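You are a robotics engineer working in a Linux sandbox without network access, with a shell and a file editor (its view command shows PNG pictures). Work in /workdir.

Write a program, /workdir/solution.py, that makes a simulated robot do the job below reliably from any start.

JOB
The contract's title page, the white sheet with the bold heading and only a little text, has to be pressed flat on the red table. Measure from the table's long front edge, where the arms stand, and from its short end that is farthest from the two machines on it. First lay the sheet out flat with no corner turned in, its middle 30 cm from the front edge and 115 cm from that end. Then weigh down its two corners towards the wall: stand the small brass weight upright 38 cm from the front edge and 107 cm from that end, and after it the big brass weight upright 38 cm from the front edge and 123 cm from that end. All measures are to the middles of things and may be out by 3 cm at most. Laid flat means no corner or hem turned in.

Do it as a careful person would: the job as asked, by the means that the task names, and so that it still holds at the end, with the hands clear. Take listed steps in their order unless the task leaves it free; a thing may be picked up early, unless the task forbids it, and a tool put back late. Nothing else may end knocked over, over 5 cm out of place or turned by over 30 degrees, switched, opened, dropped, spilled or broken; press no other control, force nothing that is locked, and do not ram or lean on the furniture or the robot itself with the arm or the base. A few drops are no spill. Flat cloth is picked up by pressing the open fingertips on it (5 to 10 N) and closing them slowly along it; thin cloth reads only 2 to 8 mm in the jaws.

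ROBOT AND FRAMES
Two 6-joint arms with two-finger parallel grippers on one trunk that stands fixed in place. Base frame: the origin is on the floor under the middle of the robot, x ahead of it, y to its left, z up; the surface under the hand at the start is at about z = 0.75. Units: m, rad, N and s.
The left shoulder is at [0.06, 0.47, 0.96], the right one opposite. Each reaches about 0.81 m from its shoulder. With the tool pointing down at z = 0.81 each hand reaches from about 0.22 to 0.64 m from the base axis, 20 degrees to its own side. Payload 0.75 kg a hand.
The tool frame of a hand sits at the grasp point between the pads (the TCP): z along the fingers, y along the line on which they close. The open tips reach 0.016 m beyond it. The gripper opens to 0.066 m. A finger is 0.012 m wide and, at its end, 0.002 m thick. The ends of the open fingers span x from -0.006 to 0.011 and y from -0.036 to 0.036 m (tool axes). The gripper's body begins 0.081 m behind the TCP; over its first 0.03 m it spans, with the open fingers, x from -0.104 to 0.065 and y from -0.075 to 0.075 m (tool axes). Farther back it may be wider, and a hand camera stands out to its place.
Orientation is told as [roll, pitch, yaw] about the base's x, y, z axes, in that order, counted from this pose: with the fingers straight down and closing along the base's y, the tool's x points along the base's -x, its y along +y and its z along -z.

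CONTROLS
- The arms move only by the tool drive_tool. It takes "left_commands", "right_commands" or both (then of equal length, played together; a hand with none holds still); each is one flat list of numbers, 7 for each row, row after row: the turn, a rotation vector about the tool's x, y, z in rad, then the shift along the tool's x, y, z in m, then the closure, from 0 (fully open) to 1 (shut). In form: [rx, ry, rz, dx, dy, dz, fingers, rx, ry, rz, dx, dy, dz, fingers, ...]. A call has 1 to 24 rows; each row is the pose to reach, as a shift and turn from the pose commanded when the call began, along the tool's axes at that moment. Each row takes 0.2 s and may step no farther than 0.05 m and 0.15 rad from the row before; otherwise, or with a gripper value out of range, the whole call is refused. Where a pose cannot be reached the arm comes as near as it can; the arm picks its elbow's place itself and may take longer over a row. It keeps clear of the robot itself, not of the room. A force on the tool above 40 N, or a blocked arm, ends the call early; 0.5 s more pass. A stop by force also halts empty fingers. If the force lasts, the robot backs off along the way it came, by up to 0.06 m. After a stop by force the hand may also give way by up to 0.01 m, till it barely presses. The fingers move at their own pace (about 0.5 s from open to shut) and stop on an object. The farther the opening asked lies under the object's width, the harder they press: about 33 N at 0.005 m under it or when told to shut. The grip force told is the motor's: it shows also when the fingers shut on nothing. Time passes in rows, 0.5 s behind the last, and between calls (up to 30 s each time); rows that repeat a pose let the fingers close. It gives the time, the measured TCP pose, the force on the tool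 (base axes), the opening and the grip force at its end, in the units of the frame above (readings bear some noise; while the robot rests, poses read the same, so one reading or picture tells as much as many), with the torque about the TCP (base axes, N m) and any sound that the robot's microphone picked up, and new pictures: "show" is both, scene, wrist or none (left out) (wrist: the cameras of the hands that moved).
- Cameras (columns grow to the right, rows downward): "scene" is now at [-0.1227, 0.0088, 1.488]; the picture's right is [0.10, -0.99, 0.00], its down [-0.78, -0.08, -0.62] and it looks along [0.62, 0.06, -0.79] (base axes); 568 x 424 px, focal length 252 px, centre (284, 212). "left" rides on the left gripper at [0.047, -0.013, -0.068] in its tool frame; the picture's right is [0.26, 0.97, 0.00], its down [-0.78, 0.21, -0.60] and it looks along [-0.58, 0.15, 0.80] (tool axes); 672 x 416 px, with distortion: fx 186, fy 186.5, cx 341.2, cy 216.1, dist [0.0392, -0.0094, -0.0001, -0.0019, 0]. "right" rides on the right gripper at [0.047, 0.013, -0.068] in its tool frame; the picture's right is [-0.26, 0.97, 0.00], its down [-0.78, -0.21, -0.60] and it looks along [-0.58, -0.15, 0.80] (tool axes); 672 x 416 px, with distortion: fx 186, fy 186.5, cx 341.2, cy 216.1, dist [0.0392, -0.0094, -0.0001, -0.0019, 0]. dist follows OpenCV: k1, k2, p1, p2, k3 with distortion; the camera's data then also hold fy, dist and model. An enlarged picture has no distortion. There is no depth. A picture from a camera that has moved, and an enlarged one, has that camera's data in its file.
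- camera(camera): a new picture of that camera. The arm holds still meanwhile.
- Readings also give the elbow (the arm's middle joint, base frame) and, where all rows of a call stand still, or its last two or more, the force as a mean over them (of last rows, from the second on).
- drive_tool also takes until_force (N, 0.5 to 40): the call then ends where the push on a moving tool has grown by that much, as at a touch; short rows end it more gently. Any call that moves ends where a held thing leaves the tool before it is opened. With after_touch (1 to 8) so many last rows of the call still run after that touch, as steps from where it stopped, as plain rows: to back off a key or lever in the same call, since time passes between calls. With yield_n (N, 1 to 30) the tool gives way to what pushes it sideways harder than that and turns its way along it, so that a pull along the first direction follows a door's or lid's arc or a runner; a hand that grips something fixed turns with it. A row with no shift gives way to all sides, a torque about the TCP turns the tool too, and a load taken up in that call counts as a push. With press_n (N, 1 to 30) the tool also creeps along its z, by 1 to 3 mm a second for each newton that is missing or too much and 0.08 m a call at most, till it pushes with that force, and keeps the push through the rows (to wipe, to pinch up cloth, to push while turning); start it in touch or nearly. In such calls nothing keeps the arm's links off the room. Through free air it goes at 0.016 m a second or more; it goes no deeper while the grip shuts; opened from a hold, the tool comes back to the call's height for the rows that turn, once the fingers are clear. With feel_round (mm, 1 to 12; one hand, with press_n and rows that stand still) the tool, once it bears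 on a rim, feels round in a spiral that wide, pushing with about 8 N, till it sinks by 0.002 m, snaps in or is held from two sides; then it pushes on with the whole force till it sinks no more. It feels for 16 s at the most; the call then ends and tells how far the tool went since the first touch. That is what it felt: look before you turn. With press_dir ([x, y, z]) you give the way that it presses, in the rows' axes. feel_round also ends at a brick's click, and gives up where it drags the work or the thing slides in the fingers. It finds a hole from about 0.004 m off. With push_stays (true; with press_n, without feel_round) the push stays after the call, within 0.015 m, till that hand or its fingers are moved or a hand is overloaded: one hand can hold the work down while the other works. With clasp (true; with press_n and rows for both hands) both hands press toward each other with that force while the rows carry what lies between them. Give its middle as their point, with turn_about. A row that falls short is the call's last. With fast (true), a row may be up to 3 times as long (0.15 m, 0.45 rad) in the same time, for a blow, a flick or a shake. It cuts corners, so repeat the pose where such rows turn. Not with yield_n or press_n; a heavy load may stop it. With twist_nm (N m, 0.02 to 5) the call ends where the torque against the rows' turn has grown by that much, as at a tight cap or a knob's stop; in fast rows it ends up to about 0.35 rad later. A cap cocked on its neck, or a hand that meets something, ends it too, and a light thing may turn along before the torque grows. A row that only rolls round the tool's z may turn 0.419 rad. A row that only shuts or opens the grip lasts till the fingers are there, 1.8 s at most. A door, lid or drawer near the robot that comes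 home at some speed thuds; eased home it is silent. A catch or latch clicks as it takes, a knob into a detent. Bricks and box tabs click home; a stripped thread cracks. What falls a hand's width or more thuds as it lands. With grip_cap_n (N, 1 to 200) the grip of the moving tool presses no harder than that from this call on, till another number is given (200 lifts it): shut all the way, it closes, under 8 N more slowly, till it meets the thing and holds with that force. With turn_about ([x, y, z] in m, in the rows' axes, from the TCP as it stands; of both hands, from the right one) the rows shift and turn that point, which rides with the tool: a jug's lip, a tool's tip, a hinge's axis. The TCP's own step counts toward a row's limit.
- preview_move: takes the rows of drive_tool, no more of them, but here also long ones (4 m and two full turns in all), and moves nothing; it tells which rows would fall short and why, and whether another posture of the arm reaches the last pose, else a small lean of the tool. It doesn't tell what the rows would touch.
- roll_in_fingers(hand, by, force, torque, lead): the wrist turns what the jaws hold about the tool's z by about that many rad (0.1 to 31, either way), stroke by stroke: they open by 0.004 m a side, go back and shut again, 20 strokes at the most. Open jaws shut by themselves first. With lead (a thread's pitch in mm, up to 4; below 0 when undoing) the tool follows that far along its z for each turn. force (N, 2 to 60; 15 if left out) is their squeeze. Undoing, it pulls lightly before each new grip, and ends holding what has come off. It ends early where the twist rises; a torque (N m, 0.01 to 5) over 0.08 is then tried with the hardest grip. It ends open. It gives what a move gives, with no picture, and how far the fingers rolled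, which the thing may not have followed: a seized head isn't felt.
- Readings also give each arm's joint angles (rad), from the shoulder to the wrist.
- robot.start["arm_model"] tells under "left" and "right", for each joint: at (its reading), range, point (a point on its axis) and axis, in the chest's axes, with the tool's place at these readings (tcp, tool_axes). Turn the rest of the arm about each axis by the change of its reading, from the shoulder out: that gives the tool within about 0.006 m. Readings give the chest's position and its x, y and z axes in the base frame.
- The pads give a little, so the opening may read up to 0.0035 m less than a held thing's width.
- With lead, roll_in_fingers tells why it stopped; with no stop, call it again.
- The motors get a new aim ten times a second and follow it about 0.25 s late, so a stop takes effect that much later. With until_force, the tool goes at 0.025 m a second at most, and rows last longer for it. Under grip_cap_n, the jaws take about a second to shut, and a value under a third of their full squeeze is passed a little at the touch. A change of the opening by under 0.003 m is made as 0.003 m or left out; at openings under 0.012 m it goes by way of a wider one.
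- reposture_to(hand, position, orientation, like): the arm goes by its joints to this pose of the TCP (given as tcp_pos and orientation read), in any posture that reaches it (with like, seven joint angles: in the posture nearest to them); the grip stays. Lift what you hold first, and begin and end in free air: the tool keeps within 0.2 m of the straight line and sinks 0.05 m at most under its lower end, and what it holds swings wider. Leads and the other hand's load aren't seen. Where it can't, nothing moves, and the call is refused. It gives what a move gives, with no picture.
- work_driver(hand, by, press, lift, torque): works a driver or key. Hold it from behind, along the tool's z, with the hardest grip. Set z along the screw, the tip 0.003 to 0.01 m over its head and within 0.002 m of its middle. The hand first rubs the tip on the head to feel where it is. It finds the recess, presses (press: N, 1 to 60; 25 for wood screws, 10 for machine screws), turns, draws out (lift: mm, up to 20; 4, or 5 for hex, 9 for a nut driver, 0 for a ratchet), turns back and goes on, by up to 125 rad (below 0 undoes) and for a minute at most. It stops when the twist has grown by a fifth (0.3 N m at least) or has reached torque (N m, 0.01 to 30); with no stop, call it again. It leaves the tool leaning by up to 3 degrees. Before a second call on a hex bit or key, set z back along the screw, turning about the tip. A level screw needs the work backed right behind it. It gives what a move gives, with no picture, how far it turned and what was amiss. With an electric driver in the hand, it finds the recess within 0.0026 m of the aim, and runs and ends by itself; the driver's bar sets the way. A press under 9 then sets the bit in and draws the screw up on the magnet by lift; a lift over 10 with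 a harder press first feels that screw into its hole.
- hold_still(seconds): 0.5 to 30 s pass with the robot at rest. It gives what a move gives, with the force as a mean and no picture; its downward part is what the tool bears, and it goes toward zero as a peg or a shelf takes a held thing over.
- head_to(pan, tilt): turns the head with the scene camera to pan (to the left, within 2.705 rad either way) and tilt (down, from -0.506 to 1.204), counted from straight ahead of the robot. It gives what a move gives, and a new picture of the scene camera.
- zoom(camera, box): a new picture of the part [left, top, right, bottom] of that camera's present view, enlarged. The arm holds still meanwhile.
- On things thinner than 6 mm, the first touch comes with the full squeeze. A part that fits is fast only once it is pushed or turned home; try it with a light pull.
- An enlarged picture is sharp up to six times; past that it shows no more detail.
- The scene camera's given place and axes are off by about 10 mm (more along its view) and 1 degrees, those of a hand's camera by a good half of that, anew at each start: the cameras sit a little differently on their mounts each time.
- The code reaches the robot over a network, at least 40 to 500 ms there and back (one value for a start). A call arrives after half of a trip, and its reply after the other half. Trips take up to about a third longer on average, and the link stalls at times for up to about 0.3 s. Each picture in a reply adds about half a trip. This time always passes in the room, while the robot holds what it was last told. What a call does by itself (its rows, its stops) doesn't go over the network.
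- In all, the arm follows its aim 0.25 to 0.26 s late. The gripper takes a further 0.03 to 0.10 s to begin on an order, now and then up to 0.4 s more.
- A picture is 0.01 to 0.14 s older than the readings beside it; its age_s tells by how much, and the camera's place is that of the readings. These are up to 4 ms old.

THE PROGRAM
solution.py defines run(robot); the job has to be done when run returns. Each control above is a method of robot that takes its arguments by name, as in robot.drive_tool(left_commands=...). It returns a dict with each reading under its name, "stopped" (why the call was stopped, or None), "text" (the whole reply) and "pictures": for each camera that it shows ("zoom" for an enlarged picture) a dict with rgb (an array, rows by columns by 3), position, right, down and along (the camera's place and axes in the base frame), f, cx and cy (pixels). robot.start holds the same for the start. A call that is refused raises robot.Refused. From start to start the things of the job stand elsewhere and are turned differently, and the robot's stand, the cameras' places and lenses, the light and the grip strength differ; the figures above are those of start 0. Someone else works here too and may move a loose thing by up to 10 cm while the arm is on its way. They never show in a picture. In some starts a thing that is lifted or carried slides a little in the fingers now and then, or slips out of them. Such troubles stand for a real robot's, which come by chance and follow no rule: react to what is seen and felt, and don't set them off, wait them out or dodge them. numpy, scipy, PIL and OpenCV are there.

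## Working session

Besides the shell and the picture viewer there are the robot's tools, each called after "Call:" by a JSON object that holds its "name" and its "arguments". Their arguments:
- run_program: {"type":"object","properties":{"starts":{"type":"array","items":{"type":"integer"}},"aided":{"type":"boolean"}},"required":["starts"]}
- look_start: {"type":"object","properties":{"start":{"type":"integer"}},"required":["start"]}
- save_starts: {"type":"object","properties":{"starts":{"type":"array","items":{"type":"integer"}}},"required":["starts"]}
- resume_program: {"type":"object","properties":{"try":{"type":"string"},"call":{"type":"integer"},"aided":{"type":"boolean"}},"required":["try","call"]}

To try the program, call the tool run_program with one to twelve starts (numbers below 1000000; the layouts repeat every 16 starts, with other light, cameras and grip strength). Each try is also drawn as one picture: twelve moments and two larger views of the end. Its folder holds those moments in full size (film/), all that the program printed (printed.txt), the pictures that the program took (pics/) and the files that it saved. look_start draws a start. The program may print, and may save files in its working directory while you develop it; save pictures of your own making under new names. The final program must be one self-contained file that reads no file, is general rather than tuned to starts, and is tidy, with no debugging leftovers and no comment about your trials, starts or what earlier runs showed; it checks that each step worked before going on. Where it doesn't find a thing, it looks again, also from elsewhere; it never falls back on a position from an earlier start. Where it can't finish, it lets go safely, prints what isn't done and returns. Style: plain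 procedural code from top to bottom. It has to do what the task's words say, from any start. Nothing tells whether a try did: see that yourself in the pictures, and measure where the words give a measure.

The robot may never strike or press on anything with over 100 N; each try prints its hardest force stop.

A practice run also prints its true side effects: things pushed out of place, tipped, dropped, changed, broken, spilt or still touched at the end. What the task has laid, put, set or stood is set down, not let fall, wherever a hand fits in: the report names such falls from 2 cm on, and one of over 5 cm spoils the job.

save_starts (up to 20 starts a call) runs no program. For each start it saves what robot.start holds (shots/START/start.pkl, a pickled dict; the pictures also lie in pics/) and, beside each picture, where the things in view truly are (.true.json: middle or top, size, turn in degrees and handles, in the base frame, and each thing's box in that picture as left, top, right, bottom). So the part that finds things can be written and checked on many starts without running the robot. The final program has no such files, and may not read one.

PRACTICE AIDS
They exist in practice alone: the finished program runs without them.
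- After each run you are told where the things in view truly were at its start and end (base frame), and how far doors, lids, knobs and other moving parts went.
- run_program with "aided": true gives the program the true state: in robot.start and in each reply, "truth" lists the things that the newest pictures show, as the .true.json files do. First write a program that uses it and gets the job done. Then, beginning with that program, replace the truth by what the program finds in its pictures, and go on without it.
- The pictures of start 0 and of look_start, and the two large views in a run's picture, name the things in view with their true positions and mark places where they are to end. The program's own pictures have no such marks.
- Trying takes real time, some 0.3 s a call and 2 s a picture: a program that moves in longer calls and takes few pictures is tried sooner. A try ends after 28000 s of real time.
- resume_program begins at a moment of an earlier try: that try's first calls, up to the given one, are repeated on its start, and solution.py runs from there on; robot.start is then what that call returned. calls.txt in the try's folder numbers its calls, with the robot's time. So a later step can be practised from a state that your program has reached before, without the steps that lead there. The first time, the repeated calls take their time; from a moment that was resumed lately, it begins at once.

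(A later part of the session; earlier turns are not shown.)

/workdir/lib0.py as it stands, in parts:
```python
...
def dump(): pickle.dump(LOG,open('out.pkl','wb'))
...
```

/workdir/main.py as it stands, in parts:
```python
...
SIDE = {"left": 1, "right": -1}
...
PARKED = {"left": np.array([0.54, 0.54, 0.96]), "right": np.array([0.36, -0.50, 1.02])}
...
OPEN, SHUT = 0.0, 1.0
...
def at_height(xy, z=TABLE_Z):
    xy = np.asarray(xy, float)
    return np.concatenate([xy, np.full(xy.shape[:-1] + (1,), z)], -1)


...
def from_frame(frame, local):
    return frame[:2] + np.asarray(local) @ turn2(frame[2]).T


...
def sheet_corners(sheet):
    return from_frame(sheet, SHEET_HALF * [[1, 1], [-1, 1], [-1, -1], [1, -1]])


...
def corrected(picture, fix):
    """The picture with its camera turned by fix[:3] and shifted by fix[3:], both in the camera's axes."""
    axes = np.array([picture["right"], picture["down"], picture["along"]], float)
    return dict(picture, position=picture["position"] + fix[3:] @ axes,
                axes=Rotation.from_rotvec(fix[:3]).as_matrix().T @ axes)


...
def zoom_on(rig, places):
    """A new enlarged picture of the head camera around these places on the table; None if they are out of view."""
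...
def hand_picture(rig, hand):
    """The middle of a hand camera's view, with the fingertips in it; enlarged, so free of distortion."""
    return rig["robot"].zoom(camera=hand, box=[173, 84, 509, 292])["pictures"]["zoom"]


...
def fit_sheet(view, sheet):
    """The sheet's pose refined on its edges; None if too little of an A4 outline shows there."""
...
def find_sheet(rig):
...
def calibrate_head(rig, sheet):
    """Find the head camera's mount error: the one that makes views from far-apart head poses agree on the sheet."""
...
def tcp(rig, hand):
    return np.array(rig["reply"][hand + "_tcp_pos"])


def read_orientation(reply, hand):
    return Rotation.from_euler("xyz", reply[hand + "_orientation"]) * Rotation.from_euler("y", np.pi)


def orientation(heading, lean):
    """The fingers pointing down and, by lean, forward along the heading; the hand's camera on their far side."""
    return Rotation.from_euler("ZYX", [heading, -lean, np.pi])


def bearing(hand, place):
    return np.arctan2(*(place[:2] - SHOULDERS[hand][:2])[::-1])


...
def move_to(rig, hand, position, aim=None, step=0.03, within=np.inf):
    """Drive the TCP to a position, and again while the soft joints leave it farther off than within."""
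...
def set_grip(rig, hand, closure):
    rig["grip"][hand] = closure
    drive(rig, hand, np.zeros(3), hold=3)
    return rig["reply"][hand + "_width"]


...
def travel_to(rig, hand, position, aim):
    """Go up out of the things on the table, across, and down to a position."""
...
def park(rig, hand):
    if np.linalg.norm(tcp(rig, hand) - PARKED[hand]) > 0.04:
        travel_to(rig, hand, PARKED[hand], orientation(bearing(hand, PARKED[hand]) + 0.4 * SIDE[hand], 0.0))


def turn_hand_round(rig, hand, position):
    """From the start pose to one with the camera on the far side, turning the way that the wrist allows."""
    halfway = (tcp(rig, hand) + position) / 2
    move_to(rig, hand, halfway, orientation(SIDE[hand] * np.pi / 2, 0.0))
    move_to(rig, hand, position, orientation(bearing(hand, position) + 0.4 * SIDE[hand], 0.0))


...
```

```bash
cd /workdir && ls runs/012_start0 runs/012_start0/film; wc runs/012_start0/log.txt; cut -c1-200 runs/012_start0/log.txt | head -150
```

```text
runs/012_start0:
calls.txt
film
film.png
log.txt
pics
printed.txt
solution.py

runs/012_start0/film:
00_0s.png
01_19s.png
02_30s.png
03_55s.png
04_79s.png
05_107s.png
06_136s.png
07_175s.png
08_219s.png
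09_290s.png
10_362s.png
11_447s.png
  281  3634 25375 runs/012_start0/log.txt
      left 3.5 [ 0.057  0.106 -0.05 ] [0.4801, 0.4326, 1.0133] [0.0, -0.005, -1.564] [-14.2, 0.2, -3.4] 0.066 
      left 6.2 [ 0.06   0.107 -0.053] [0.5413, 0.539, 0.9594] [0.003, -0.007, -2.59] [-17.1, -3.7, -2.8] 0.066 
      right 9.8 [ 0.035 -0.061 -0.009] [0.386, -0.108, 0.998] [0.019, 0.021, 1.571] [17.5, 20.5, 5.7] 0.066 
      right 13.9 [ 0.034 -0.062  0.002] [0.4204, -0.169, 1.0009] [0.005, -0.023, -2.85] [18.2, 16.2, 3.9] 0.066 
   ink 0.2 0.128
   calibration 5 [-0.0104 -0.0031  0.0037  0.0026  0.0011  0.008   0.36    0.3402  0.4883] 0.00027
   front support 62.9
   end support 28.3 3.6
table [1.896e-01 1.319e+00 1.000e-04]
      right 40.9 [-0.06  -0.331  0.019] [0.3608, -0.5021, 1.0241] [-0.014, -0.019, 2.646] [15.2, -1.3, 4.5] 0.066 
   ink 0.21 0.133
sheet [0.36   0.3402 0.4879] goal [4.897e-01 1.690e-01 1.000e-04] error 0.3012
      left 47.0 [-0.14  -0.193 -0.027] [0.4047, 0.3497, 0.9226] [-0.01, -0.018, -2.85] [15.3, -4.9, -0.7] 0.0032 
      left 49.0 [-0.002 -0.002 -0.107] [0.4062, 0.3461, 0.83] [0.012, 0.014, -2.855] [2.2, 0.6, 5.9] 0.0032 
      left 50.9 [-0.003  0.002 -0.049] [0.4035, 0.3467, 0.7805] [0.011, 0.014, -2.855] [2.0, -0.8, 6.4] 0.0032 
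   sheet under hand [0.359909   0.34018086 0.48818547]
      left 55.3 [0. 0. 0.] [0.4051, 0.3462, 0.767] [0.017, 0.021, -2.856] [-2.3, 0.6, 14.3] 0.0035 7
      left 57.9 [ 0.041 -0.029  0.   ] [0.4443, 0.3203, 0.7668] [0.011, 0.017, -2.974] [-12.5, 6.5, 13.1] 0.003 7
      left 60.6 [ 0.039 -0.037  0.   ] [0.4833, 0.2838, 0.7669] [0.009, 0.023, -3.091] [-12.6, 7.9, 12.2] 0.003 7
      left 63.2 [ 0.032 -0.038  0.   ] [0.5166, 0.2458, 0.7668] [0.005, 0.026, 3.071] [-15.2, 9.0, 12.1] 0.003 7
      left 65.9 [ 0.027 -0.042  0.   ] [0.5452, 0.2048, 0.7669] [0.0, 0.023, 2.946] [-17.1, 11.7, 10.4] 0.003 7
      left 66.9 [-0.002 -0.001  0.   ] [0.5452, 0.2046, 0.7669] [0.0, 0.021, 2.946] [6.0, -1.2, 13.6] 0.0027 7
      left 70.0 [ 0.015 -0.008  0.061] [0.5465, 0.1974, 0.792] [0.012, 0.064, 2.943] [15.1, -6.8, -6.6] 0.0032 
      left 72.2 [-0.013  0.007  0.138] [0.5371, 0.2022, 0.9298] [0.014, 0.065, 2.944] [2.5, -0.7, -7.6] 0.0032 
      left 74.8 [0.003 0.338 0.03 ] [0.54, 0.5359, 0.9799] [0.009, -0.007, -2.604] [-15.5, -2.5, -5.3] 0.0032 
   ink 0.19 0.12
sheet [0.495  0.1941 0.5468] goal [4.897e-01 1.690e-01 1.000e-04] error 0.1236
      left 79.1 [-0.118 -0.313 -0.05 ] [0.4228, 0.229, 0.9351] [-0.003, 0.0, -2.74] [-12.8, 7.6, -0.4] 0.0032 
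      left 81.2 [-0.001 -0.006 -0.119] [0.4265, 0.2195, 0.8199] [0.007, 0.007, -2.74] [2.6, -0.4, 5.7] 0.0032 
      left 82.8 [-0.004  0.004 -0.039] [0.4225, 0.2221, 0.7809] [0.007, 0.007, -2.74] [1.9, -1.2, 5.9] 0.0032 
   sheet under hand [0.49487563 0.19409551 0.54707622]
      left 87.2 [0. 0. 0.] [0.4239, 0.2208, 0.7668] [0.018, 0.014, -2.74] [-2.7, 2.3, 12.2] 0.0035 7
      left 90.3 [0.03  0.058 0.   ] [0.4544, 0.269, 0.7667] [0.014, 0.028, 2.995] [6.7, -8.5, 12.9] 0.0032 7
      left 91.5 [-0.    0.01  0.  ] [0.4557, 0.2796, 0.7667] [0.014, 0.03, 2.995] [10.9, -11.0, 12.1] 0.0035 7
      left 94.6 [ 0.02  -0.01   0.062] [0.4657, 0.2839, 0.804] [0.031, 0.105, 2.995] [14.0, -7.1, -5.8] 0.0032 
      left 96.8 [-0.016  0.008  0.126] [0.4511, 0.2908, 0.9275] [0.031, 0.105, 2.995] [1.5, -0.9, -8.3] 0.0032 
      left 99.1 [0.089 0.249 0.032] [0.5402, 0.5347, 0.9758] [0.007, 0.0, -2.602] [-17.4, -1.8, -3.3] 0.0032 
   ink 0.18 0.125
sheet [0.5071 0.2252 0.0175] goal [4.897e-01 1.690e-01 1.000e-04] error 0.0618
      left 103.4 [-0.04  -0.344 -0.046] [0.5018, 0.197, 0.9322] [0.0, 0.007, 2.883] [-18.7, 11.3, -3.7] 0.0032 
      left 105.4 [-0.002 -0.006 -0.116] [0.503, 0.1897, 0.8203] [0.002, 0.01, 2.876] [1.6, -0.6, 5.4] 0.0032 
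      left 107.1 [-0.003  0.001 -0.039] [0.5007, 0.1898, 0.7796] [0.002, 0.012, 2.876] [2.8, -0.4, 6.1] 0.0032 
   sheet under hand [0.50703635 0.22521926 0.01780233]
      left 111.5 [0. 0. 0.] [0.5022, 0.1883, 0.7669] [0.006, 0.024, 2.876] [-5.1, 2.9, 10.9] 0.003 7
      left 113.3 [-0.009 -0.028  0.   ] [0.4971, 0.1652, 0.7668] [0.0, 0.024, 2.878] [-9.1, 9.7, 11.9] 0.0027 7
      left 115.4 [-0.013 -0.033  0.   ] [0.4847, 0.132, 0.7665] [0.002, 0.028, 2.871] [-12.2, 13.4, 11.4] 0.0027 7
      left 118.5 [ 0.014 -0.011  0.061] [0.4846, 0.1236, 0.7905] [0.019, 0.061, 2.862] [4.7, -3.2, -8.7] 0.0032 
      left 120.9 [-0.012  0.01   0.14 ] [0.477, 0.1292, 0.9308] [0.021, 0.066, 2.864] [2.8, -1.3, -7.1] 0.0032 
      left 124.0 [0.063 0.411 0.029] [0.5371, 0.5362, 0.9837] [0.007, 0.0, -2.599] [-18.4, -2.7, -4.6] 0.0032 
   ink 0.18 0.12
sheet [0.4831 0.1642 0.1103] goal [4.897e-01 1.690e-01 1.000e-04] error 0.0278
      left 128.2 [-0.064 -0.333 -0.054] [0.4755, 0.2074, 0.9314] [0.002, 0.005, 3.101] [-14.9, 9.3, -3.2] 0.0032 
      left 130.3 [-0.003 -0.005 -0.115] [0.4762, 0.2002, 0.8209] [0.004, 0.011, 3.1] [2.5, -1.0, 5.3] 0.0032 
      left 132.1 [-0.003  0.003 -0.04 ] [0.4728, 0.2023, 0.7803] [0.004, 0.011, 3.1] [2.1, -1.5, 5.1] 0.0032 
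   sheet under hand [0.4830894  0.1640977  0.10990254]
      left 136.5 [0. 0. 0.] [0.4747, 0.201, 0.7667] [0.009, 0.019, 3.099] [-3.2, 1.8, 12.5] 0.003 7
      left 138.3 [0.01  0.028 0.   ] [0.4833, 0.218, 0.7667] [0.017, 0.028, 3.042] [4.4, -7.6, 11.1] 0.0037 7
      left 141.1 [0.012 0.039 0.   ] [0.4971, 0.2591, 0.7667] [0.012, 0.033, 2.982] [-4.0, -2.1, 11.5] 0.0 7
      left 142.7 [-0.001 -0.002  0.   ] [0.4987, 0.2653, 0.7667] [0.005, 0.031, 2.986] [-3.3, 2.5, 12.1] 0.0037 7
      left 145.8 [ 0.018 -0.009  0.061] [0.5054, 0.261, 0.7995] [0.026, 0.091, 2.99] [13.1, -4.4, -7.6] 0.004 
      left 148.0 [-0.015  0.007  0.131] [0.4913, 0.2673, 0.9278] [0.023, 0.086, 2.99] [2.1, -0.8, -8.2] 0.004 
      left 150.2 [0.049 0.273 0.032] [0.5394, 0.5351, 0.9779] [0.014, -0.002, -2.605] [-17.5, -2.9, -4.5] 0.004 
   ink 0.18 0.125
sheet [0.5045 0.2214 0.0688] goal [4.897e-01 1.690e-01 1.000e-04] error 0.0664
      left 154.4 [-0.031 -0.351 -0.048] [0.5103, 0.1904, 0.9322] [0.0, 0.007, 2.884] [-19.1, 11.5, -3.6] 0.004 
      left 156.5 [-0.002 -0.006 -0.116] [0.5118, 0.1821, 0.8199] [0.0, 0.011, 2.877] [2.2, -1.5, 5.4] 0.004 
      left 158.1 [-0.003  0.002 -0.039] [0.5091, 0.184, 0.7804] [0.0, 0.011, 2.877] [2.4, -1.8, 6.0] 0.004 
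   sheet under hand [0.50445209 0.22141228 0.06907237]
      left 162.6 [0. 0. 0.] [0.5113, 0.1825, 0.7669] [0.006, 0.023, 2.876] [-1.7, 1.0, 12.2] 0.0037 7
      left 164.5 [-0.008 -0.026  0.   ] [0.5062, 0.1606, 0.7668] [-0.002, 0.028, 2.848] [-13.2, 12.8, 10.3] 0.0035 7
      left 166.6 [-0.012 -0.031  0.   ] [0.4959, 0.1296, 0.7666] [-0.003, 0.03, 2.812] [-12.3, 13.2, 11.0] 0.0035 7
      left 169.6 [ 0.014 -0.011  0.061] [0.497, 0.121, 0.7926] [0.019, 0.07, 2.808] [17.4, -12.9, -6.9] 0.004 
      left 171.8 [-0.012  0.009  0.137] [0.4876, 0.128, 0.9277] [0.018, 0.066, 2.81] [1.7, -0.7, -6.6] 0.004 
      left 174.9 [0.052 0.412 0.032] [0.5386, 0.5342, 0.9848] [0.016, 0.004, -2.602] [-18.5, -1.7, -6.2] 0.004 
   ink 0.18 0.122
sheet [ 0.4905  0.1633 -0.0141] goal [4.897e-01 1.690e-01 1.000e-04] error 0.0081
   fit small [0.2723 0.0567] 0.83
small at [0.2723 0.0567] error [-0.2974 -0.1924]
move small left [0.2723 0.0567] [[0.4497, 0.249], [0.5697, 0.2491]] lean 0.0
      left 181.1 [-0.266 -0.478 -0.055] [0.2739, 0.0626, 0.9289] [0.0, 0.012, -3.138] [-7.9, 13.3, -3.0] 0.066 
      left 182.9 [-0.002 -0.006 -0.088] [0.2753, 0.0533, 0.845] [0.004, 0.016, -3.138] [1.3, -0.3, 6.0] 0.066 
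      left 184.2 [-0.003  0.003 -0.019] [0.2725, 0.0567, 0.8259] [0.004, 0.016, -3.138] [1.2, -2.3, 6.1] 0.066 
   hand sees 0.055 None
      left 186.8 [-0.     0.     0.104] [0.2694, 0.0613, 0.9067] [-0.039, -0.004, -3.136] [1.7, -2.2, -8.1] 0.066 
      left 190.4 [0.271 0.479 0.053] [0.5369, 0.5324, 0.9799] [0.009, 0.002, -2.595] [-17.6, -2.9, -4.5] 0.066 
   fit small [ 0.2814 -0.0209] 0.83
small at [ 0.2814 -0.0209] error [-0.2883 -0.27  ]
move small left [ 0.2814 -0.0209] [[0.4497, 0.249], [0.5697, 0.2491]] lean 0.0
      left 195.5 [-0.256 -0.553 -0.05 ] [0.2866, -0.0136, 0.9297] [-0.004, 0.011, -3.138] [-9.6, 19.9, -3.9] 0.066 
      left 197.3 [-0.005 -0.007 -0.089] [0.2823, -0.0245, 0.844] [-0.002, 0.016, -3.138] [1.3, -2.2, 4.6] 0.066 
      left 198.6 [-0.001  0.004 -0.018] [0.2811, -0.0216, 0.8264] [-0.002, 0.016, -3.138] [-0.1, -1.5, 5.3] 0.066 
   fit small [ 0.2837 -0.0042] 0.81
   hand sees 0.055 [0.0023 0.0168]
      left 200.8 [ 0.     0.001 -0.03 ] [0.2811, -0.0212, 0.796] [-0.002, 0.016, -3.14] [0.8, -2.8, 5.0] 0.066 
   fit small [ 0.2871 -0.0051] 0.83
   hand sees 0.025 [0.0057 0.0159]
      left 202.7 [ 0.     0.    -0.025] [0.2815, -0.0213, 0.7697] [-0.002, 0.014, -3.14] [0.3, -2.6, 5.0] 0.066 
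   fit small [ 0.29   -0.0055] 0.86
   hand sees 0.0 [0.0086 0.0154]
      left 205.3 [0. 0. 0.] [0.2822, -0.0205, 0.769] [-0.004, 0.014, -3.138] [-2.9, 5.4, 5.5] 0.0225 
      left 208.0 [ 0.006 -0.014  0.051] [0.2846, -0.0265, 0.7915] [0.033, 0.03, -3.138] [4.8, -10.8, -8.9] 0.0225 
      left 209.8 [0.033 0.055 0.01 ] [0.3178, 0.0243, 0.8052] [-0.035, -0.005, 3.14] [10.2, -19.0, -8.9] 0.0225 
      left 211.8 [ 0.033  0.059 -0.004] [0.3489, 0.0844, 0.8043] [-0.023, -0.03, 2.522] [11.8, -15.7, -7.6] 0.0225 
      left 213.7 [ 0.035  0.054 -0.003] [0.3831, 0.1375, 0.8035] [-0.021, -0.033, 2.644] [13.4, -14.0, -6.8] 0.0225 
      left 215.5 [ 0.034  0.056 -0.002] [0.4162, 0.193, 0.8022] [-0.017, -0.032, 2.78] [12.6, -10.3, -7.6] 0.0225 
      left 217.4 [ 0.034  0.056 -0.001] [0.4491, 0.2483, 0.8018] [-0.012, -0.03, 2.922] [11.9, -7.3, -8.0] 0.0225 
      left 219.2 [ 0.06   0.    -0.001] [0.5117, 0.2475, 0.8174] [-0.003, 0.002, 2.981] [-16.7, 6.8, 0.8] 0.0225 
      left 221.1 [ 0.058  0.002 -0.016] [0.5699, 0.2476, 0.8004] [-0.002, 0.005, 3.028] [-21.6, 9.8, 1.2] 0.0225 
      left 222.7 [-0.     0.001 -0.017] [0.572, 0.2486, 0.7864] [0.0, 0.009, 3.031] [2.4, -1.6, 3.9] 0.0225 
      left 223.8 [-0.002  0.    -0.003] [0.5702, 0.2495, 0.7818] [0.0, 0.007, 3.031] [3.3, -1.8, 3.4] 0.0225 
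      left 228.4 [0. 0. 0.] [0.573, 0.2487, 0.7718] [0.004, 0.023, 3.032] [-7.2, 3.7, 10.8] 0.0225 5
      left 230.3 [0. 0. 0.] [0.5723, 0.251, 0.7681] [0.0, 0.014, 3.033] [-11.7, 4.9, 6.0] 0.0655 
      left 232.9 [ 0.014 -0.006  0.051] [0.5771, 0.2481, 0.7894] [0.014, 0.049, 3.035] [13.9, -5.8, -7.1] 0.0655 
      left 235.4 [-0.012  0.005  0.141] [0.5687, 0.2517, 0.9289] [0.012, 0.045, 3.035] [1.5, -1.1, -8.3] 0.0655 
      left 237.8 [-0.029  0.288  0.031] [0.5412, 0.5359, 0.967] [-0.004, -0.033, -2.602] [-0.6, 1.0, -7.2] 0.0655 
   fit small [0.5787 0.2403] 0.8
small at [0.5787 0.2403] error [ 0.009  -0.0088]
   fit big [ 0.2748 -0.3739] 0.91
big at [ 0.2748 -0.3739] error [-0.295 -0.463]
move big right [ 0.2748 -0.3739] [[0.34, -0.016]] lean 0.0
      right 241.4 [-0.083  0.129 -0.098] [0.2774, -0.3733, 0.9323] [-0.014, -0.005, 3.134] [13.0, 4.4, 2.5] 0.066 
      right 243.2 [-0.003 -0.001 -0.087] [0.2777, -0.3712, 0.8504] [-0.025, 0.019, 3.136] [2.2, 0.5, 6.9] 0.066 
      right 244.6 [-0.003 -0.003 -0.02 ] [0.2738, -0.3729, 0.8295] [-0.025, 0.02, 3.14] [1.8, 1.3, 8.6] 0.066 
   fit big [ 0.2688 -0.3769] 0.94
   hand sees 0.055 [-0.006  -0.0029]
      right 246.6 [ 0.001 -0.001 -0.029] [0.2764, -0.3723, 0.8002] [-0.025, 0.02, 3.142] [2.8, 1.6, 8.0] 0.066 
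   fit big [ 0.2687 -0.3775] 0.91
   hand sees 0.025 [-0.006  -0.0036]
      right 248.6 [-0.002 -0.002 -0.025] [0.275, -0.3737, 0.7748] [-0.025, 0.019, -3.142] [3.5, 3.9, 7.5] 0.066 
   fit big [ 0.2703 -0.3772] 0.9
   hand sees 0.0 [-0.0045 -0.0032]
      right 251.0 [0. 0. 0.] [0.2749, -0.3742, 0.7744] [-0.025, 0.019, -3.142] [2.9, -0.4, 13.9] 0.0398 
      right 254.0 [0.031 0.014 0.054] [0.298, -0.3641, 0.8175] [-0.089, 0.173, 3.133] [11.2, 2.7, -14.3] 0.0398 
      right 255.8 [ 0.008  0.07  -0.012] [0.308, -0.2972, 0.8128] [-0.012, 0.007, -3.14] [-9.9, -8.8, -2.3] 0.0398 
      right 257.7 [ 0.007  0.072 -0.008] [0.3152, -0.2256, 0.8053] [-0.011, 0.004, 3.14] [-10.0, -11.1, -2.3] 0.0398 
      right 259.6 [ 0.008  0.07  -0.   ] [0.3232, -0.1554, 0.8043] [0.0, 0.004, -2.578] [-9.3, -12.0, -1.3] 0.0398 
      right 261.5 [0.008 0.07  0.001] [0.332, -0.0868, 0.8047] [-0.004, 0.002, -2.492] [-10.6, -16.1, -1.5] 0.0398 
      right 263.3 [0.008 0.071 0.   ] [0.3405, -0.016, 0.8036] [0.0, -0.004, -2.428] [-14.0, -22.0, -1.7] 0.0398 
      right 265.0 [-0.001  0.    -0.017] [0.3417, -0.0138, 0.79] [0.0, 0.0, -2.426] [-3.0, -5.8, 0.7] 0.0398 
      right 266.0 [-0.002 -0.002 -0.003] [0.3407, -0.0151, 0.7855] [-0.002, 0.0, -2.426] [5.0, 6.2, -0.3] 0.0398 
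      right 270.7 [0. 0. 0.] [0.3418, -0.0129, 0.7749] [-0.003, 0.012, -2.426] [0.3, -0.8, 6.7] 0.0398 5
      right 272.9 [0. 0. 0.] [0.3419, -0.0131, 0.7752] [-0.002, 0.01, -2.426] [-5.8, -10.0, -0.6] 0.0658 
      right 275.6 [0.008 0.013 0.051] [0.3463, -0.0064, 0.8007] [-0.016, 0.061, -2.428] [7.5, 10.9, -7.7] 0.0658 
      right 277.8 [-0.006 -0.01   0.129] [0.3404, -0.0151, 0.9283] [-0.014, 0.056, -2.428] [-0.3, -1.7, -9.4] 0.0658 
      right 281.3 [ 0.02  -0.485  0.092] [0.3575, -0.4967, 1.0301] [-0.014, -0.026, 2.648] [-3.7, 0.4, -8.1] 0.0658 
   fit big [ 0.3418 -0.0111] 0.93
big at [ 0.3418 -0.0111] error [-0.228  -0.1002]
move big left [ 0.3418 -0.0111] [[0.4497, 0.089], [0.5697, 0.0891]] lean 0.36
      left 285.6 [-0.224 -0.528 -0.046] [0.3183, 0.014, 0.9379] [-0.009, 0.362, 2.407] [-7.6, 14.6, -2.0] 0.0655 
      left 287.5 [ 0.023 -0.025 -0.093] [0.3399, -0.0117, 0.845] [-0.017, 0.354, 2.393] [-7.9, 14.6, 3.3] 0.0655 
```

```bash
cd /workdir && cut -c1-220 runs/012_start0/log.txt | sed -n 151,215p; cat runs/012_start0/printed.txt | tail -5
```

```text
      left 288.8 [ 0.002  0.001 -0.015] [0.3438, -0.0143, 0.8332] [-0.012, 0.365, 2.395] [-1.7, 2.0, 4.6] 0.0655 
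      left 289.8 [-0.002  0.003 -0.003] [0.3423, -0.0112, 0.8273] [-0.014, 0.363, 2.395] [1.7, -4.4, 4.6] 0.0655 
   fit big [0.351  0.0047] 0.91
   hand sees 0.055 [0.0093 0.0158]
      left 291.8 [-0.001  0.    -0.027] [0.3429, -0.0114, 0.8034] [-0.013, 0.367, 2.398] [1.6, -2.5, 5.6] 0.0655 
   fit big [0.353  0.0052] 0.91
   hand sees 0.025 [0.0113 0.0163]
      left 293.8 [-0.001  0.    -0.028] [0.3532, -0.0156, 0.7987] [-0.014, 0.415, 2.386] [1.3, 4.8, 20.0] 0.066 
      left 295.2 [-0.011  0.004 -0.024] [0.3569, -0.0197, 0.7969] [-0.012, 0.467, 2.372] [9.2, -5.1, 31.4] 0.066 
      left 296.5 [-0.015  0.009 -0.022] [0.3528, -0.0192, 0.7909] [-0.019, 0.477, 2.356] [-3.3, 6.5, 1.1] 0.0658 
   !! stopped in row 3 (left hand): the force on the tool passed its limit at 42 N (the readings are from after the stop); the commanded pose is now the measured one []
      left 299.0 [-0.053  0.049  0.139] [0.3025, 0.029, 0.9208] [-0.021, 0.464, 2.365] [6.8, -14.7, -4.5] 0.0655 
      left 302.8 [0.238 0.511 0.039] [0.5327, 0.5382, 0.9656] [0.024, -0.012, -2.595] [-17.8, -2.8, -3.5] 0.0655 
   fit big [ 0.342 -0.011] 0.93
big at [ 0.342 -0.011] error [-0.2277 -0.1001]
move big left [ 0.342 -0.011] [[0.4497, 0.089], [0.5697, 0.0891]] lean 0.36
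      left 307.7 [-0.214 -0.528 -0.036] [0.3236, 0.0157, 0.9418] [0.01, 0.368, 2.421] [-6.9, 14.1, -2.0] 0.0655 
      left 309.7 [ 0.018 -0.027 -0.097] [0.3404, -0.0124, 0.8431] [0.004, 0.36, 2.409] [-7.8, 14.4, 3.6] 0.0655 
      left 311.0 [ 0.002  0.001 -0.013] [0.3435, -0.0145, 0.8336] [0.007, 0.369, 2.409] [-2.6, 3.6, 4.6] 0.0655 
      left 312.0 [-0.001  0.003 -0.004] [0.3426, -0.0121, 0.8279] [0.005, 0.368, 2.409] [2.3, -4.6, 4.4] 0.0655 
   fit big [0.3514 0.0047] 0.91
   hand sees 0.055 [0.0093 0.0157]
      left 314.0 [-0.001  0.001 -0.028] [0.3431, -0.0119, 0.803] [0.009, 0.373, 2.41] [0.6, -2.9, 5.4] 0.0655 
   fit big [0.3539 0.0053] 0.92
   hand sees 0.025 [0.0118 0.0163]
      left 316.0 [-0.001  0.001 -0.028] [0.3526, -0.0163, 0.7996] [0.014, 0.422, 2.403] [0.7, 4.2, 20.9] 0.066 
      left 317.4 [-0.011  0.005 -0.025] [0.3571, -0.0208, 0.7979] [0.014, 0.482, 2.382] [11.3, -7.3, 31.4] 0.066 
      left 318.7 [-0.015  0.01  -0.023] [0.3519, -0.021, 0.7915] [0.007, 0.496, 2.363] [-1.0, 3.0, 4.5] 0.066 
   !! stopped in row 3 (left hand): the force on the tool passed its limit at 45 N (the readings are from after the stop); the commanded pose is now the measured one []
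      left 321.2 [-0.053  0.053  0.139] [0.3055, 0.0302, 0.9256] [0.003, 0.487, 2.368] [8.5, -15.3, -4.5] 0.0655 
      left 325.0 [0.235 0.51  0.034] [0.5344, 0.5391, 0.965] [0.031, -0.014, -2.601] [-17.0, -2.7, -4.4] 0.0655 
   fit big [ 0.3427 -0.0128] 0.93
big at [ 0.3427 -0.0128] error [-0.2271 -0.1019]
move big left [ 0.3427 -0.0128] [[0.4497, 0.089], [0.5697, 0.0891]] lean 0.36
      left 329.9 [-0.215 -0.53  -0.035] [0.3237, 0.0141, 0.941] [0.012, 0.375, 2.418] [-7.3, 14.4, -1.7] 0.0655 
      left 332.0 [ 0.019 -0.027 -0.096] [0.3402, -0.016, 0.8455] [0.006, 0.368, 2.403] [-7.9, 14.5, 3.6] 0.0655 
      left 333.3 [ 0.002  0.003 -0.015] [0.3455, -0.017, 0.8336] [0.008, 0.381, 2.407] [0.8, -2.9, 6.1] 0.0655 
      left 334.4 [-0.003  0.004 -0.004] [0.3427, -0.011, 0.8249] [0.005, 0.372, 2.405] [3.1, -6.2, 3.1] 0.0655 
      left 335.4 [-0.    -0.002  0.005] [0.3422, -0.0099, 0.8241] [0.002, 0.365, 2.405] [-2.1, 3.6, -1.1] 0.0655 
      left 336.4 [ 0.    -0.003  0.006] [0.3434, -0.0107, 0.8276] [-0.002, 0.361, 2.407] [-4.4, 9.7, -2.2] 0.0655 
   fit big [0.3519 0.0031] 0.92
   hand sees 0.055 [0.0093 0.0159]
      left 338.4 [-0.001 -0.002 -0.028] [0.3437, -0.0157, 0.8117] [0.007, 0.375, 2.409] [-3.2, 6.1, 5.0] 0.0655 
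      left 339.7 [-0.001  0.003 -0.012] [0.3437, -0.0157, 0.8023] [0.009, 0.381, 2.411] [2.4, -1.4, 6.0] 0.0655 
   fit big [0.3541 0.0036] 0.91
   hand sees 0.025 [0.0114 0.0164]
      left 341.6 [-0.001  0.003 -0.027] [0.3532, -0.0206, 0.7993] [0.009, 0.433, 2.398] [3.4, -0.4, 21.0] 0.066 
      left 343.1 [-0.011  0.008 -0.024] [0.3566, -0.0247, 0.7969] [0.005, 0.494, 2.361] [17.5, -18.9, 29.5] 0.066 
      left 344.3 [-0.014  0.012 -0.022] [0.3528, -0.0224, 0.7913] [0.002, 0.49, 2.365] [-1.1, 1.1, 0.8] 0.0655 
   !! stopped in row 2 (left hand): the force on the tool passed its limit at 40 N (the readings are from after the stop); the commanded pose is now the measured one []
      left 346.8 [-0.053  0.052  0.139] [0.3032, 0.0303, 0.9214] [0.002, 0.476, 2.372] [6.7, -14.2, -4.3] 0.0655 
      left 350.6 [0.237 0.51  0.039] [0.534, 0.5379, 0.9644] [0.019, -0.021, -2.604] [-17.3, -3.0, -4.2] 0.0655 
   fit big [ 0.3424 -0.0126] 0.93
big at [ 0.3424 -0.0126] error [-0.2273 -0.1016]
move big left [ 0.3424 -0.0126] [[0.4497, 0.089], [0.5697, 0.0891]] lean 0.36
      left 355.5 [-0.215 -0.529 -0.034] [0.3222, 0.0128, 0.9408] [0.014, 0.359, 2.417] [-7.7, 14.9, -3.3] 0.0655 
      left 357.5 [ 0.02  -0.025 -0.096] [0.3413, -0.0133, 0.8455] [0.005, 0.355, 2.403] [-7.5, 13.5, 2.4] 0.0655 
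      left 358.9 [ 0.001  0.001 -0.015] [0.3443, -0.0166, 0.8326] [0.012, 0.367, 2.405] [1.5, -2.2, 4.9] 0.0655 
      left 359.9 [-0.002  0.004 -0.003] [0.3419, -0.0114, 0.8246] [0.009, 0.359, 2.403] [4.5, -7.1, 3.0] 0.0655 
      left 361.0 [ 0.    -0.001  0.005] [0.3412, -0.0102, 0.8236] [0.005, 0.353, 2.404] [-3.3, 5.7, -2.7] 0.0655 
      left 362.0 [ 0.001 -0.002  0.006] [0.3417, -0.0107, 0.8268] [0.002, 0.347, 2.401] [-5.1, 7.9, -4.2] 0.0655 
   fit big [0.3515 0.0033] 0.92
   hand sees 0.055 [0.0091 0.0159]
      left 364.0 [ 0.001 -0.002 -0.027] [0.344, -0.0152, 0.8139] [0.011, 0.363, 2.403] [-4.6, 7.7, 5.0] 0.0655 
      left 365.2 [-0.002  0.003 -0.014] [0.3446, -0.0155, 0.8024] [0.012, 0.37, 2.403] [2.1, -2.7, 5.2] 0.0655 
Not done: the big weight could not be stood at its place
```

View /workdir/runs/012_start0/film.png

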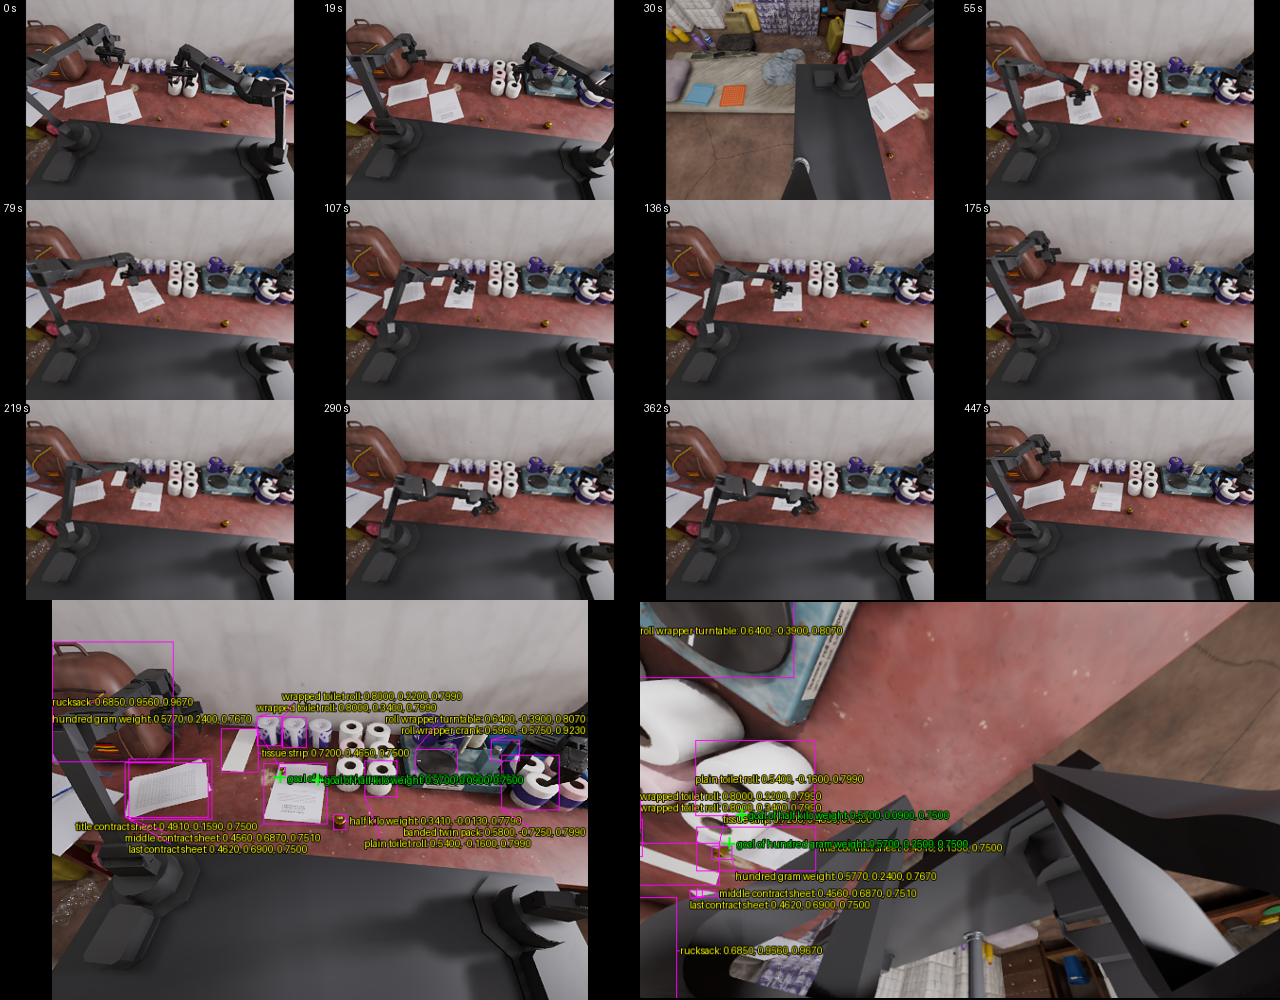

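```bash
cd /workdir && ls runs/012_start0/pics | grep png | tr '\n' ' '; grep -n "zoom" runs/012_start0/calls.txt | cut -c1-120 | head -70; cat sheet.py
```

```text
000_left.png 000_right.png 000_scene.png 007_zoom.png 008_zoom.png 009_scene.png 010_zoom.png 011_zoom.png 012_scene.png 013_zoom.png 014_scene.png 015_zoom.png 016_scene.png 017_zoom.png 018_scene.png 019_zoom.png 020_scene.png 021_zoom.png 022_scene.png 023_zoom.png 024_scene.png 025_zoom.png 026_zoom.png 028_scene.png 029_zoom.png 030_zoom.png 035_zoom.png 049_zoom.png 050_zoom.png 055_zoom.png 064_zoom.png 065_zoom.png 071_zoom.png 080_zoom.png 081_zoom.png 086_zoom.png 096_zoom.png 097_zoom.png 102_zoom.png 111_zoom.png 112_zoom.png 113_zoom.png 114_zoom.png 119_zoom.png 122_zoom.png 123_zoom.png 128_zoom.png 130_zoom.png 132_zoom.png 152_zoom.png 153_zoom.png 154_zoom.png 158_zoom.png 161_zoom.png 163_zoom.png 180_zoom.png 185_zoom.png 188_zoom.png 194_zoom.png 195_zoom.png 201_zoom.png 203_zoom.png 210_zoom.png 211_zoom.png 218_zoom.png 221_zoom.png 228_zoom.png 229_zoom.png 237_zoom.png 241_zoom.png 247_zoom.png 248_zoom.png 254_zoom.png 256_zoom.png 262_zoom.png 263_zoom.png 271_zoom.png 274_zoom.png 280_zoom.png 281_zoom.png 287_zoom.png 289_zoom.png 5:5 14.2 s zoom
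6:6 14.7 s zoom
8:8 16.7 s zoom
9:9 17.8 s zoom
11:11 19.9 s zoom
13:13 22.4 s zoom
15:15 25.1 s zoom
17:17 27.6 s zoom
19:19 30.0 s zoom
21:21 33.8 s zoom
23:23 37.2 s zoom
24:24 37.7 s zoom
27:27 43.5 s zoom
28:28 44.6 s zoom
32:32 51.2 s zoom
42:42 75.2 s zoom
43:43 76.3 s zoom
47:47 83.2 s zoom
54:54 99.4 s zoom
55:55 100.5 s zoom
59:59 107.4 s zoom
66:66 124.3 s zoom
67:67 125.3 s zoom
71:71 132.4 s zoom
79:79 150.6 s zoom
80:80 151.6 s zoom
84:84 158.5 s zoom
91:91 175.2 s zoom
92:92 176.2 s zoom
93:93 176.7 s zoom
94:94 177.3 s zoom
98:98 184.5 s zoom
101:101 190.7 s zoom
102:102 191.3 s zoom
106:106 198.9 s zoom
108:108 201.1 s zoom
110:110 203.1 s zoom
127:127 238.2 s zoom
128:128 238.7 s zoom
129:129 239.2 s zoom
133:133 245.0 s zoom
135:135 247.0 s zoom
137:137 248.9 s zoom
152:152 281.6 s zoom
157:157 290.1 s zoom
159:159 292.1 s zoom
165:165 303.1 s zoom
166:166 303.7 s zoom
171:171 312.4 s zoom
173:173 314.3 s zoom
179:179 325.4 s zoom
180:180 325.9 s zoom
187:187 336.8 s zoom
190:190 340.0 s zoom
196:196 350.9 s zoom
197:197 351.5 s zoom
204:204 362.4 s zoom
208:208 366.6 s zoom
214:214 377.8 s zoom
215:215 378.3 s zoom
220:220 387.0 s zoom
222:222 389.0 s zoom
228:228 400.0 s zoom
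229:229 400.6 s zoom
236:236 411.1 s zoom
239:239 414.3 s zoom
245:245 425.4 s zoom
246:246 425.9 s zoom
251:251 434.4 s zoom
253:253 436.4 s zoom
import sys,glob,cv2,numpy as np
# usage: sheet.py out cols scale files...
out,cols,sc=sys.argv[1],int(sys.argv[2]),float(sys.argv[3])
ims=[]
for f in sys.argv[4:]:
    im=cv2.imread(f); cv2.putText(im,f.split('/')[-3][-8:]+' '+f.split('/')[-1] if f.count('/')>1 else f,(3,12),0,0.45,(0,255,255),1); ims.append(im)
H=max(i.shape[0] for i in ims); W=max(i.shape[1] for i in ims)
ims=[cv2.copyMakeBorder(i,0,H-i.shape[0],0,W-i.shape[1],0) for i in ims]
while len(ims)%cols: ims.append(ims[0]*0)
m=np.vstack([np.hstack(ims[i:i+cols]) for i in range(0,len(ims),cols)])
cv2.imwrite(out,cv2.resize(m,None,fx=sc,fy=sc,interpolation=cv2.INTER_AREA if sc<1 else cv2.INTER_CUBIC))
```

```bash
cd /workdir && P=runs/012_start0/pics; python3 sheet.py pics/a.png 3 0.72 $P/007_zoom.png $P/008_zoom.png $P/035_zoom.png $P/071_zoom.png $P/128_zoom.png $P/132_zoom.png $P/163_zoom.png $P/185_zoom.png $P/188_zoom.png; cat $P/132_zoom.json
```

```text
{"position": [0.3277, -0.009, 0.8382], "right": [0.2582, -0.966, 0.0029], "down": [-0.7848, -0.2081, 0.5838], "along": [-0.5634, -0.153, -0.8119], "f": 377.9, "cx": 334.7, "cy": 263.1, "age_s": 0.12}
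```

View /workdir/pics/a.png

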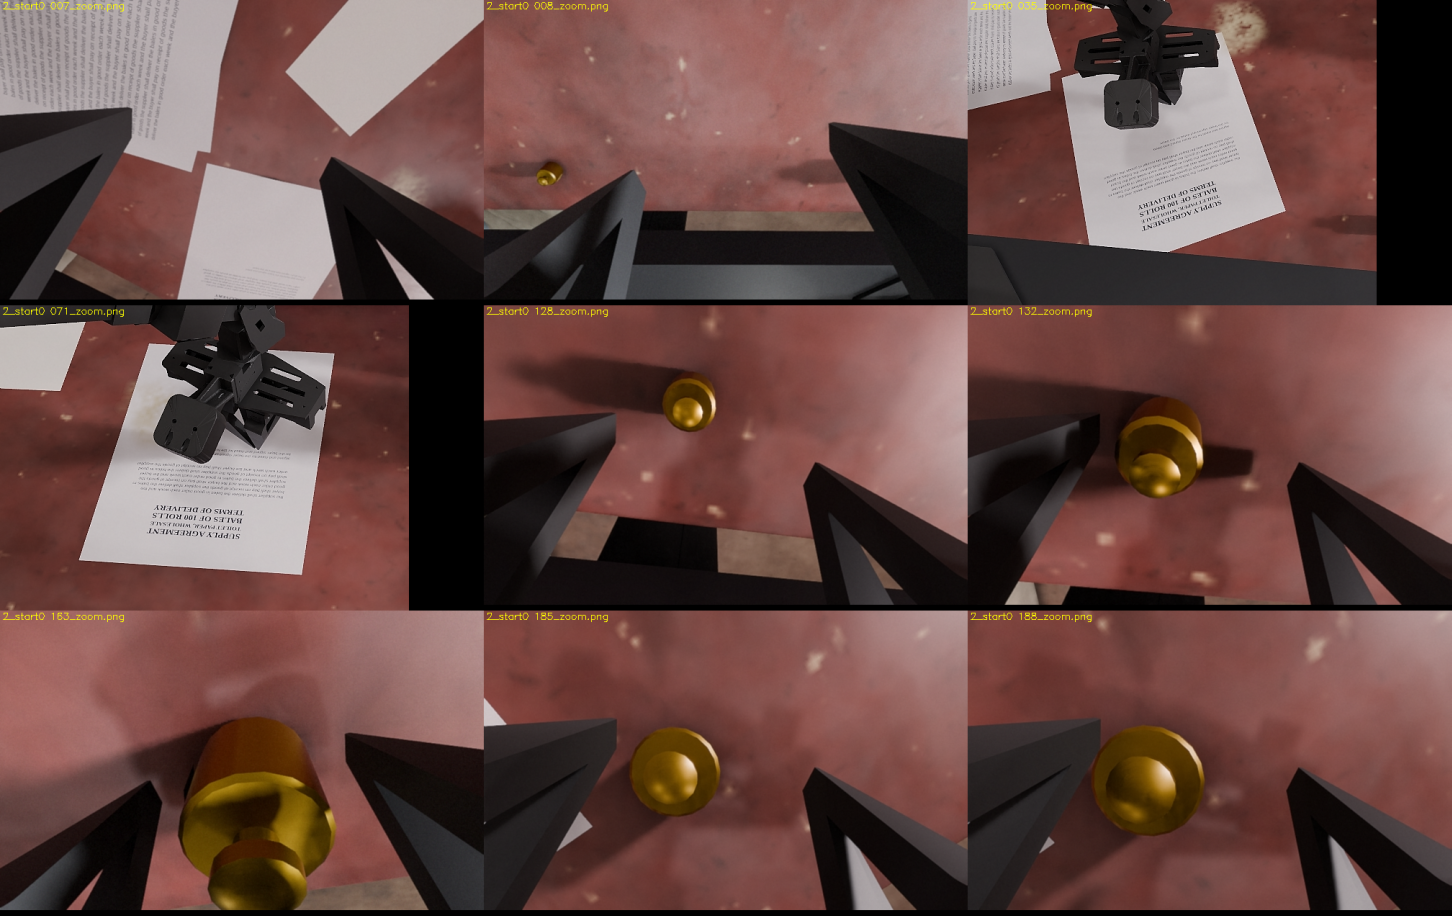

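```bash
cd /workdir
cat > mk.sh <<'E'
#!/bin/bash
# dev build: debug prints go to log.txt in the run folder; optional extra file is appended
python3 - "$@" <<'P'
import re,sys
s=open('/workdir/main.py').read()
for f in sys.argv[1:]: s+='\n\n'+open(f).read()
s=re.sub(r'^(\s*)print\((.*)\)  # DEBUG$',r'\1print(\2, file=open("log.txt","a"))',s,flags=re.M)
open('/workdir/solution.py','w').write(s)
P
E
cat > exp1.py <<'E'
import pickle
def run(robot):
    rig = {"robot": robot, "reply": robot.start, "gaze": None, "wide": None,
           "aim": {hand: read_orientation(robot.start, hand) for hand in SIDE},
           "grip": {hand: OPEN for hand in SIDE},
           "fix": {camera: np.zeros(6) for camera in ("scene", "left", "right")}}
    out={}
    def rd(hand): return dict(tcp=tcp(rig,hand),rot=read_orientation(rig["reply"],hand).as_matrix(),width=rig["reply"][hand+"_width"])
    turn_hand_round(rig, "left", PARKED["left"])
    turn_hand_round(rig, "right", np.array([0.42, -0.17, 1.0]))
    for hand in SIDE:
        a=hand_picture(rig, hand); ra=rd(hand)
        set_grip(rig,hand,0.95)
        b=hand_picture(rig, hand)
        out[hand]=(a,ra,b,rd(hand))
    calibrate_head(rig, find_sheet(rig))
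    out["fix"]=rig["fix"]["scene"]
    sheet=find_sheet(rig)
    out["hover"]=[]
    for spot in ([0.035,-0.0],[0.1,-0.07]):
        tip=from_frame(sheet,spot)
        aim=orientation(bearing("left",tip)+0.45,0.0)
        travel_to(rig,"left",at_height(tip,0.766+0.05),aim)
        for h in (0.05,0.015):
            move_to(rig,"left",at_height(tip,0.766+h),step=0.01,within=0.003)
            p=robot.zoom(camera="left",box=[0,0,672,416])["pictures"]["zoom"]
            hv=zoom_on(rig,sheet_corners(sheet))
            s2=fit_sheet(corrected(hv,rig["fix"]["scene"]),sheet)
            out["hover"].append((p,rd("left"),hv,sheet,s2))
    park(rig,"left")
    pickle.dump(out,open("out.pkl","wb"))
E
./mk.sh exp1.py
```

```text
(no output)
```

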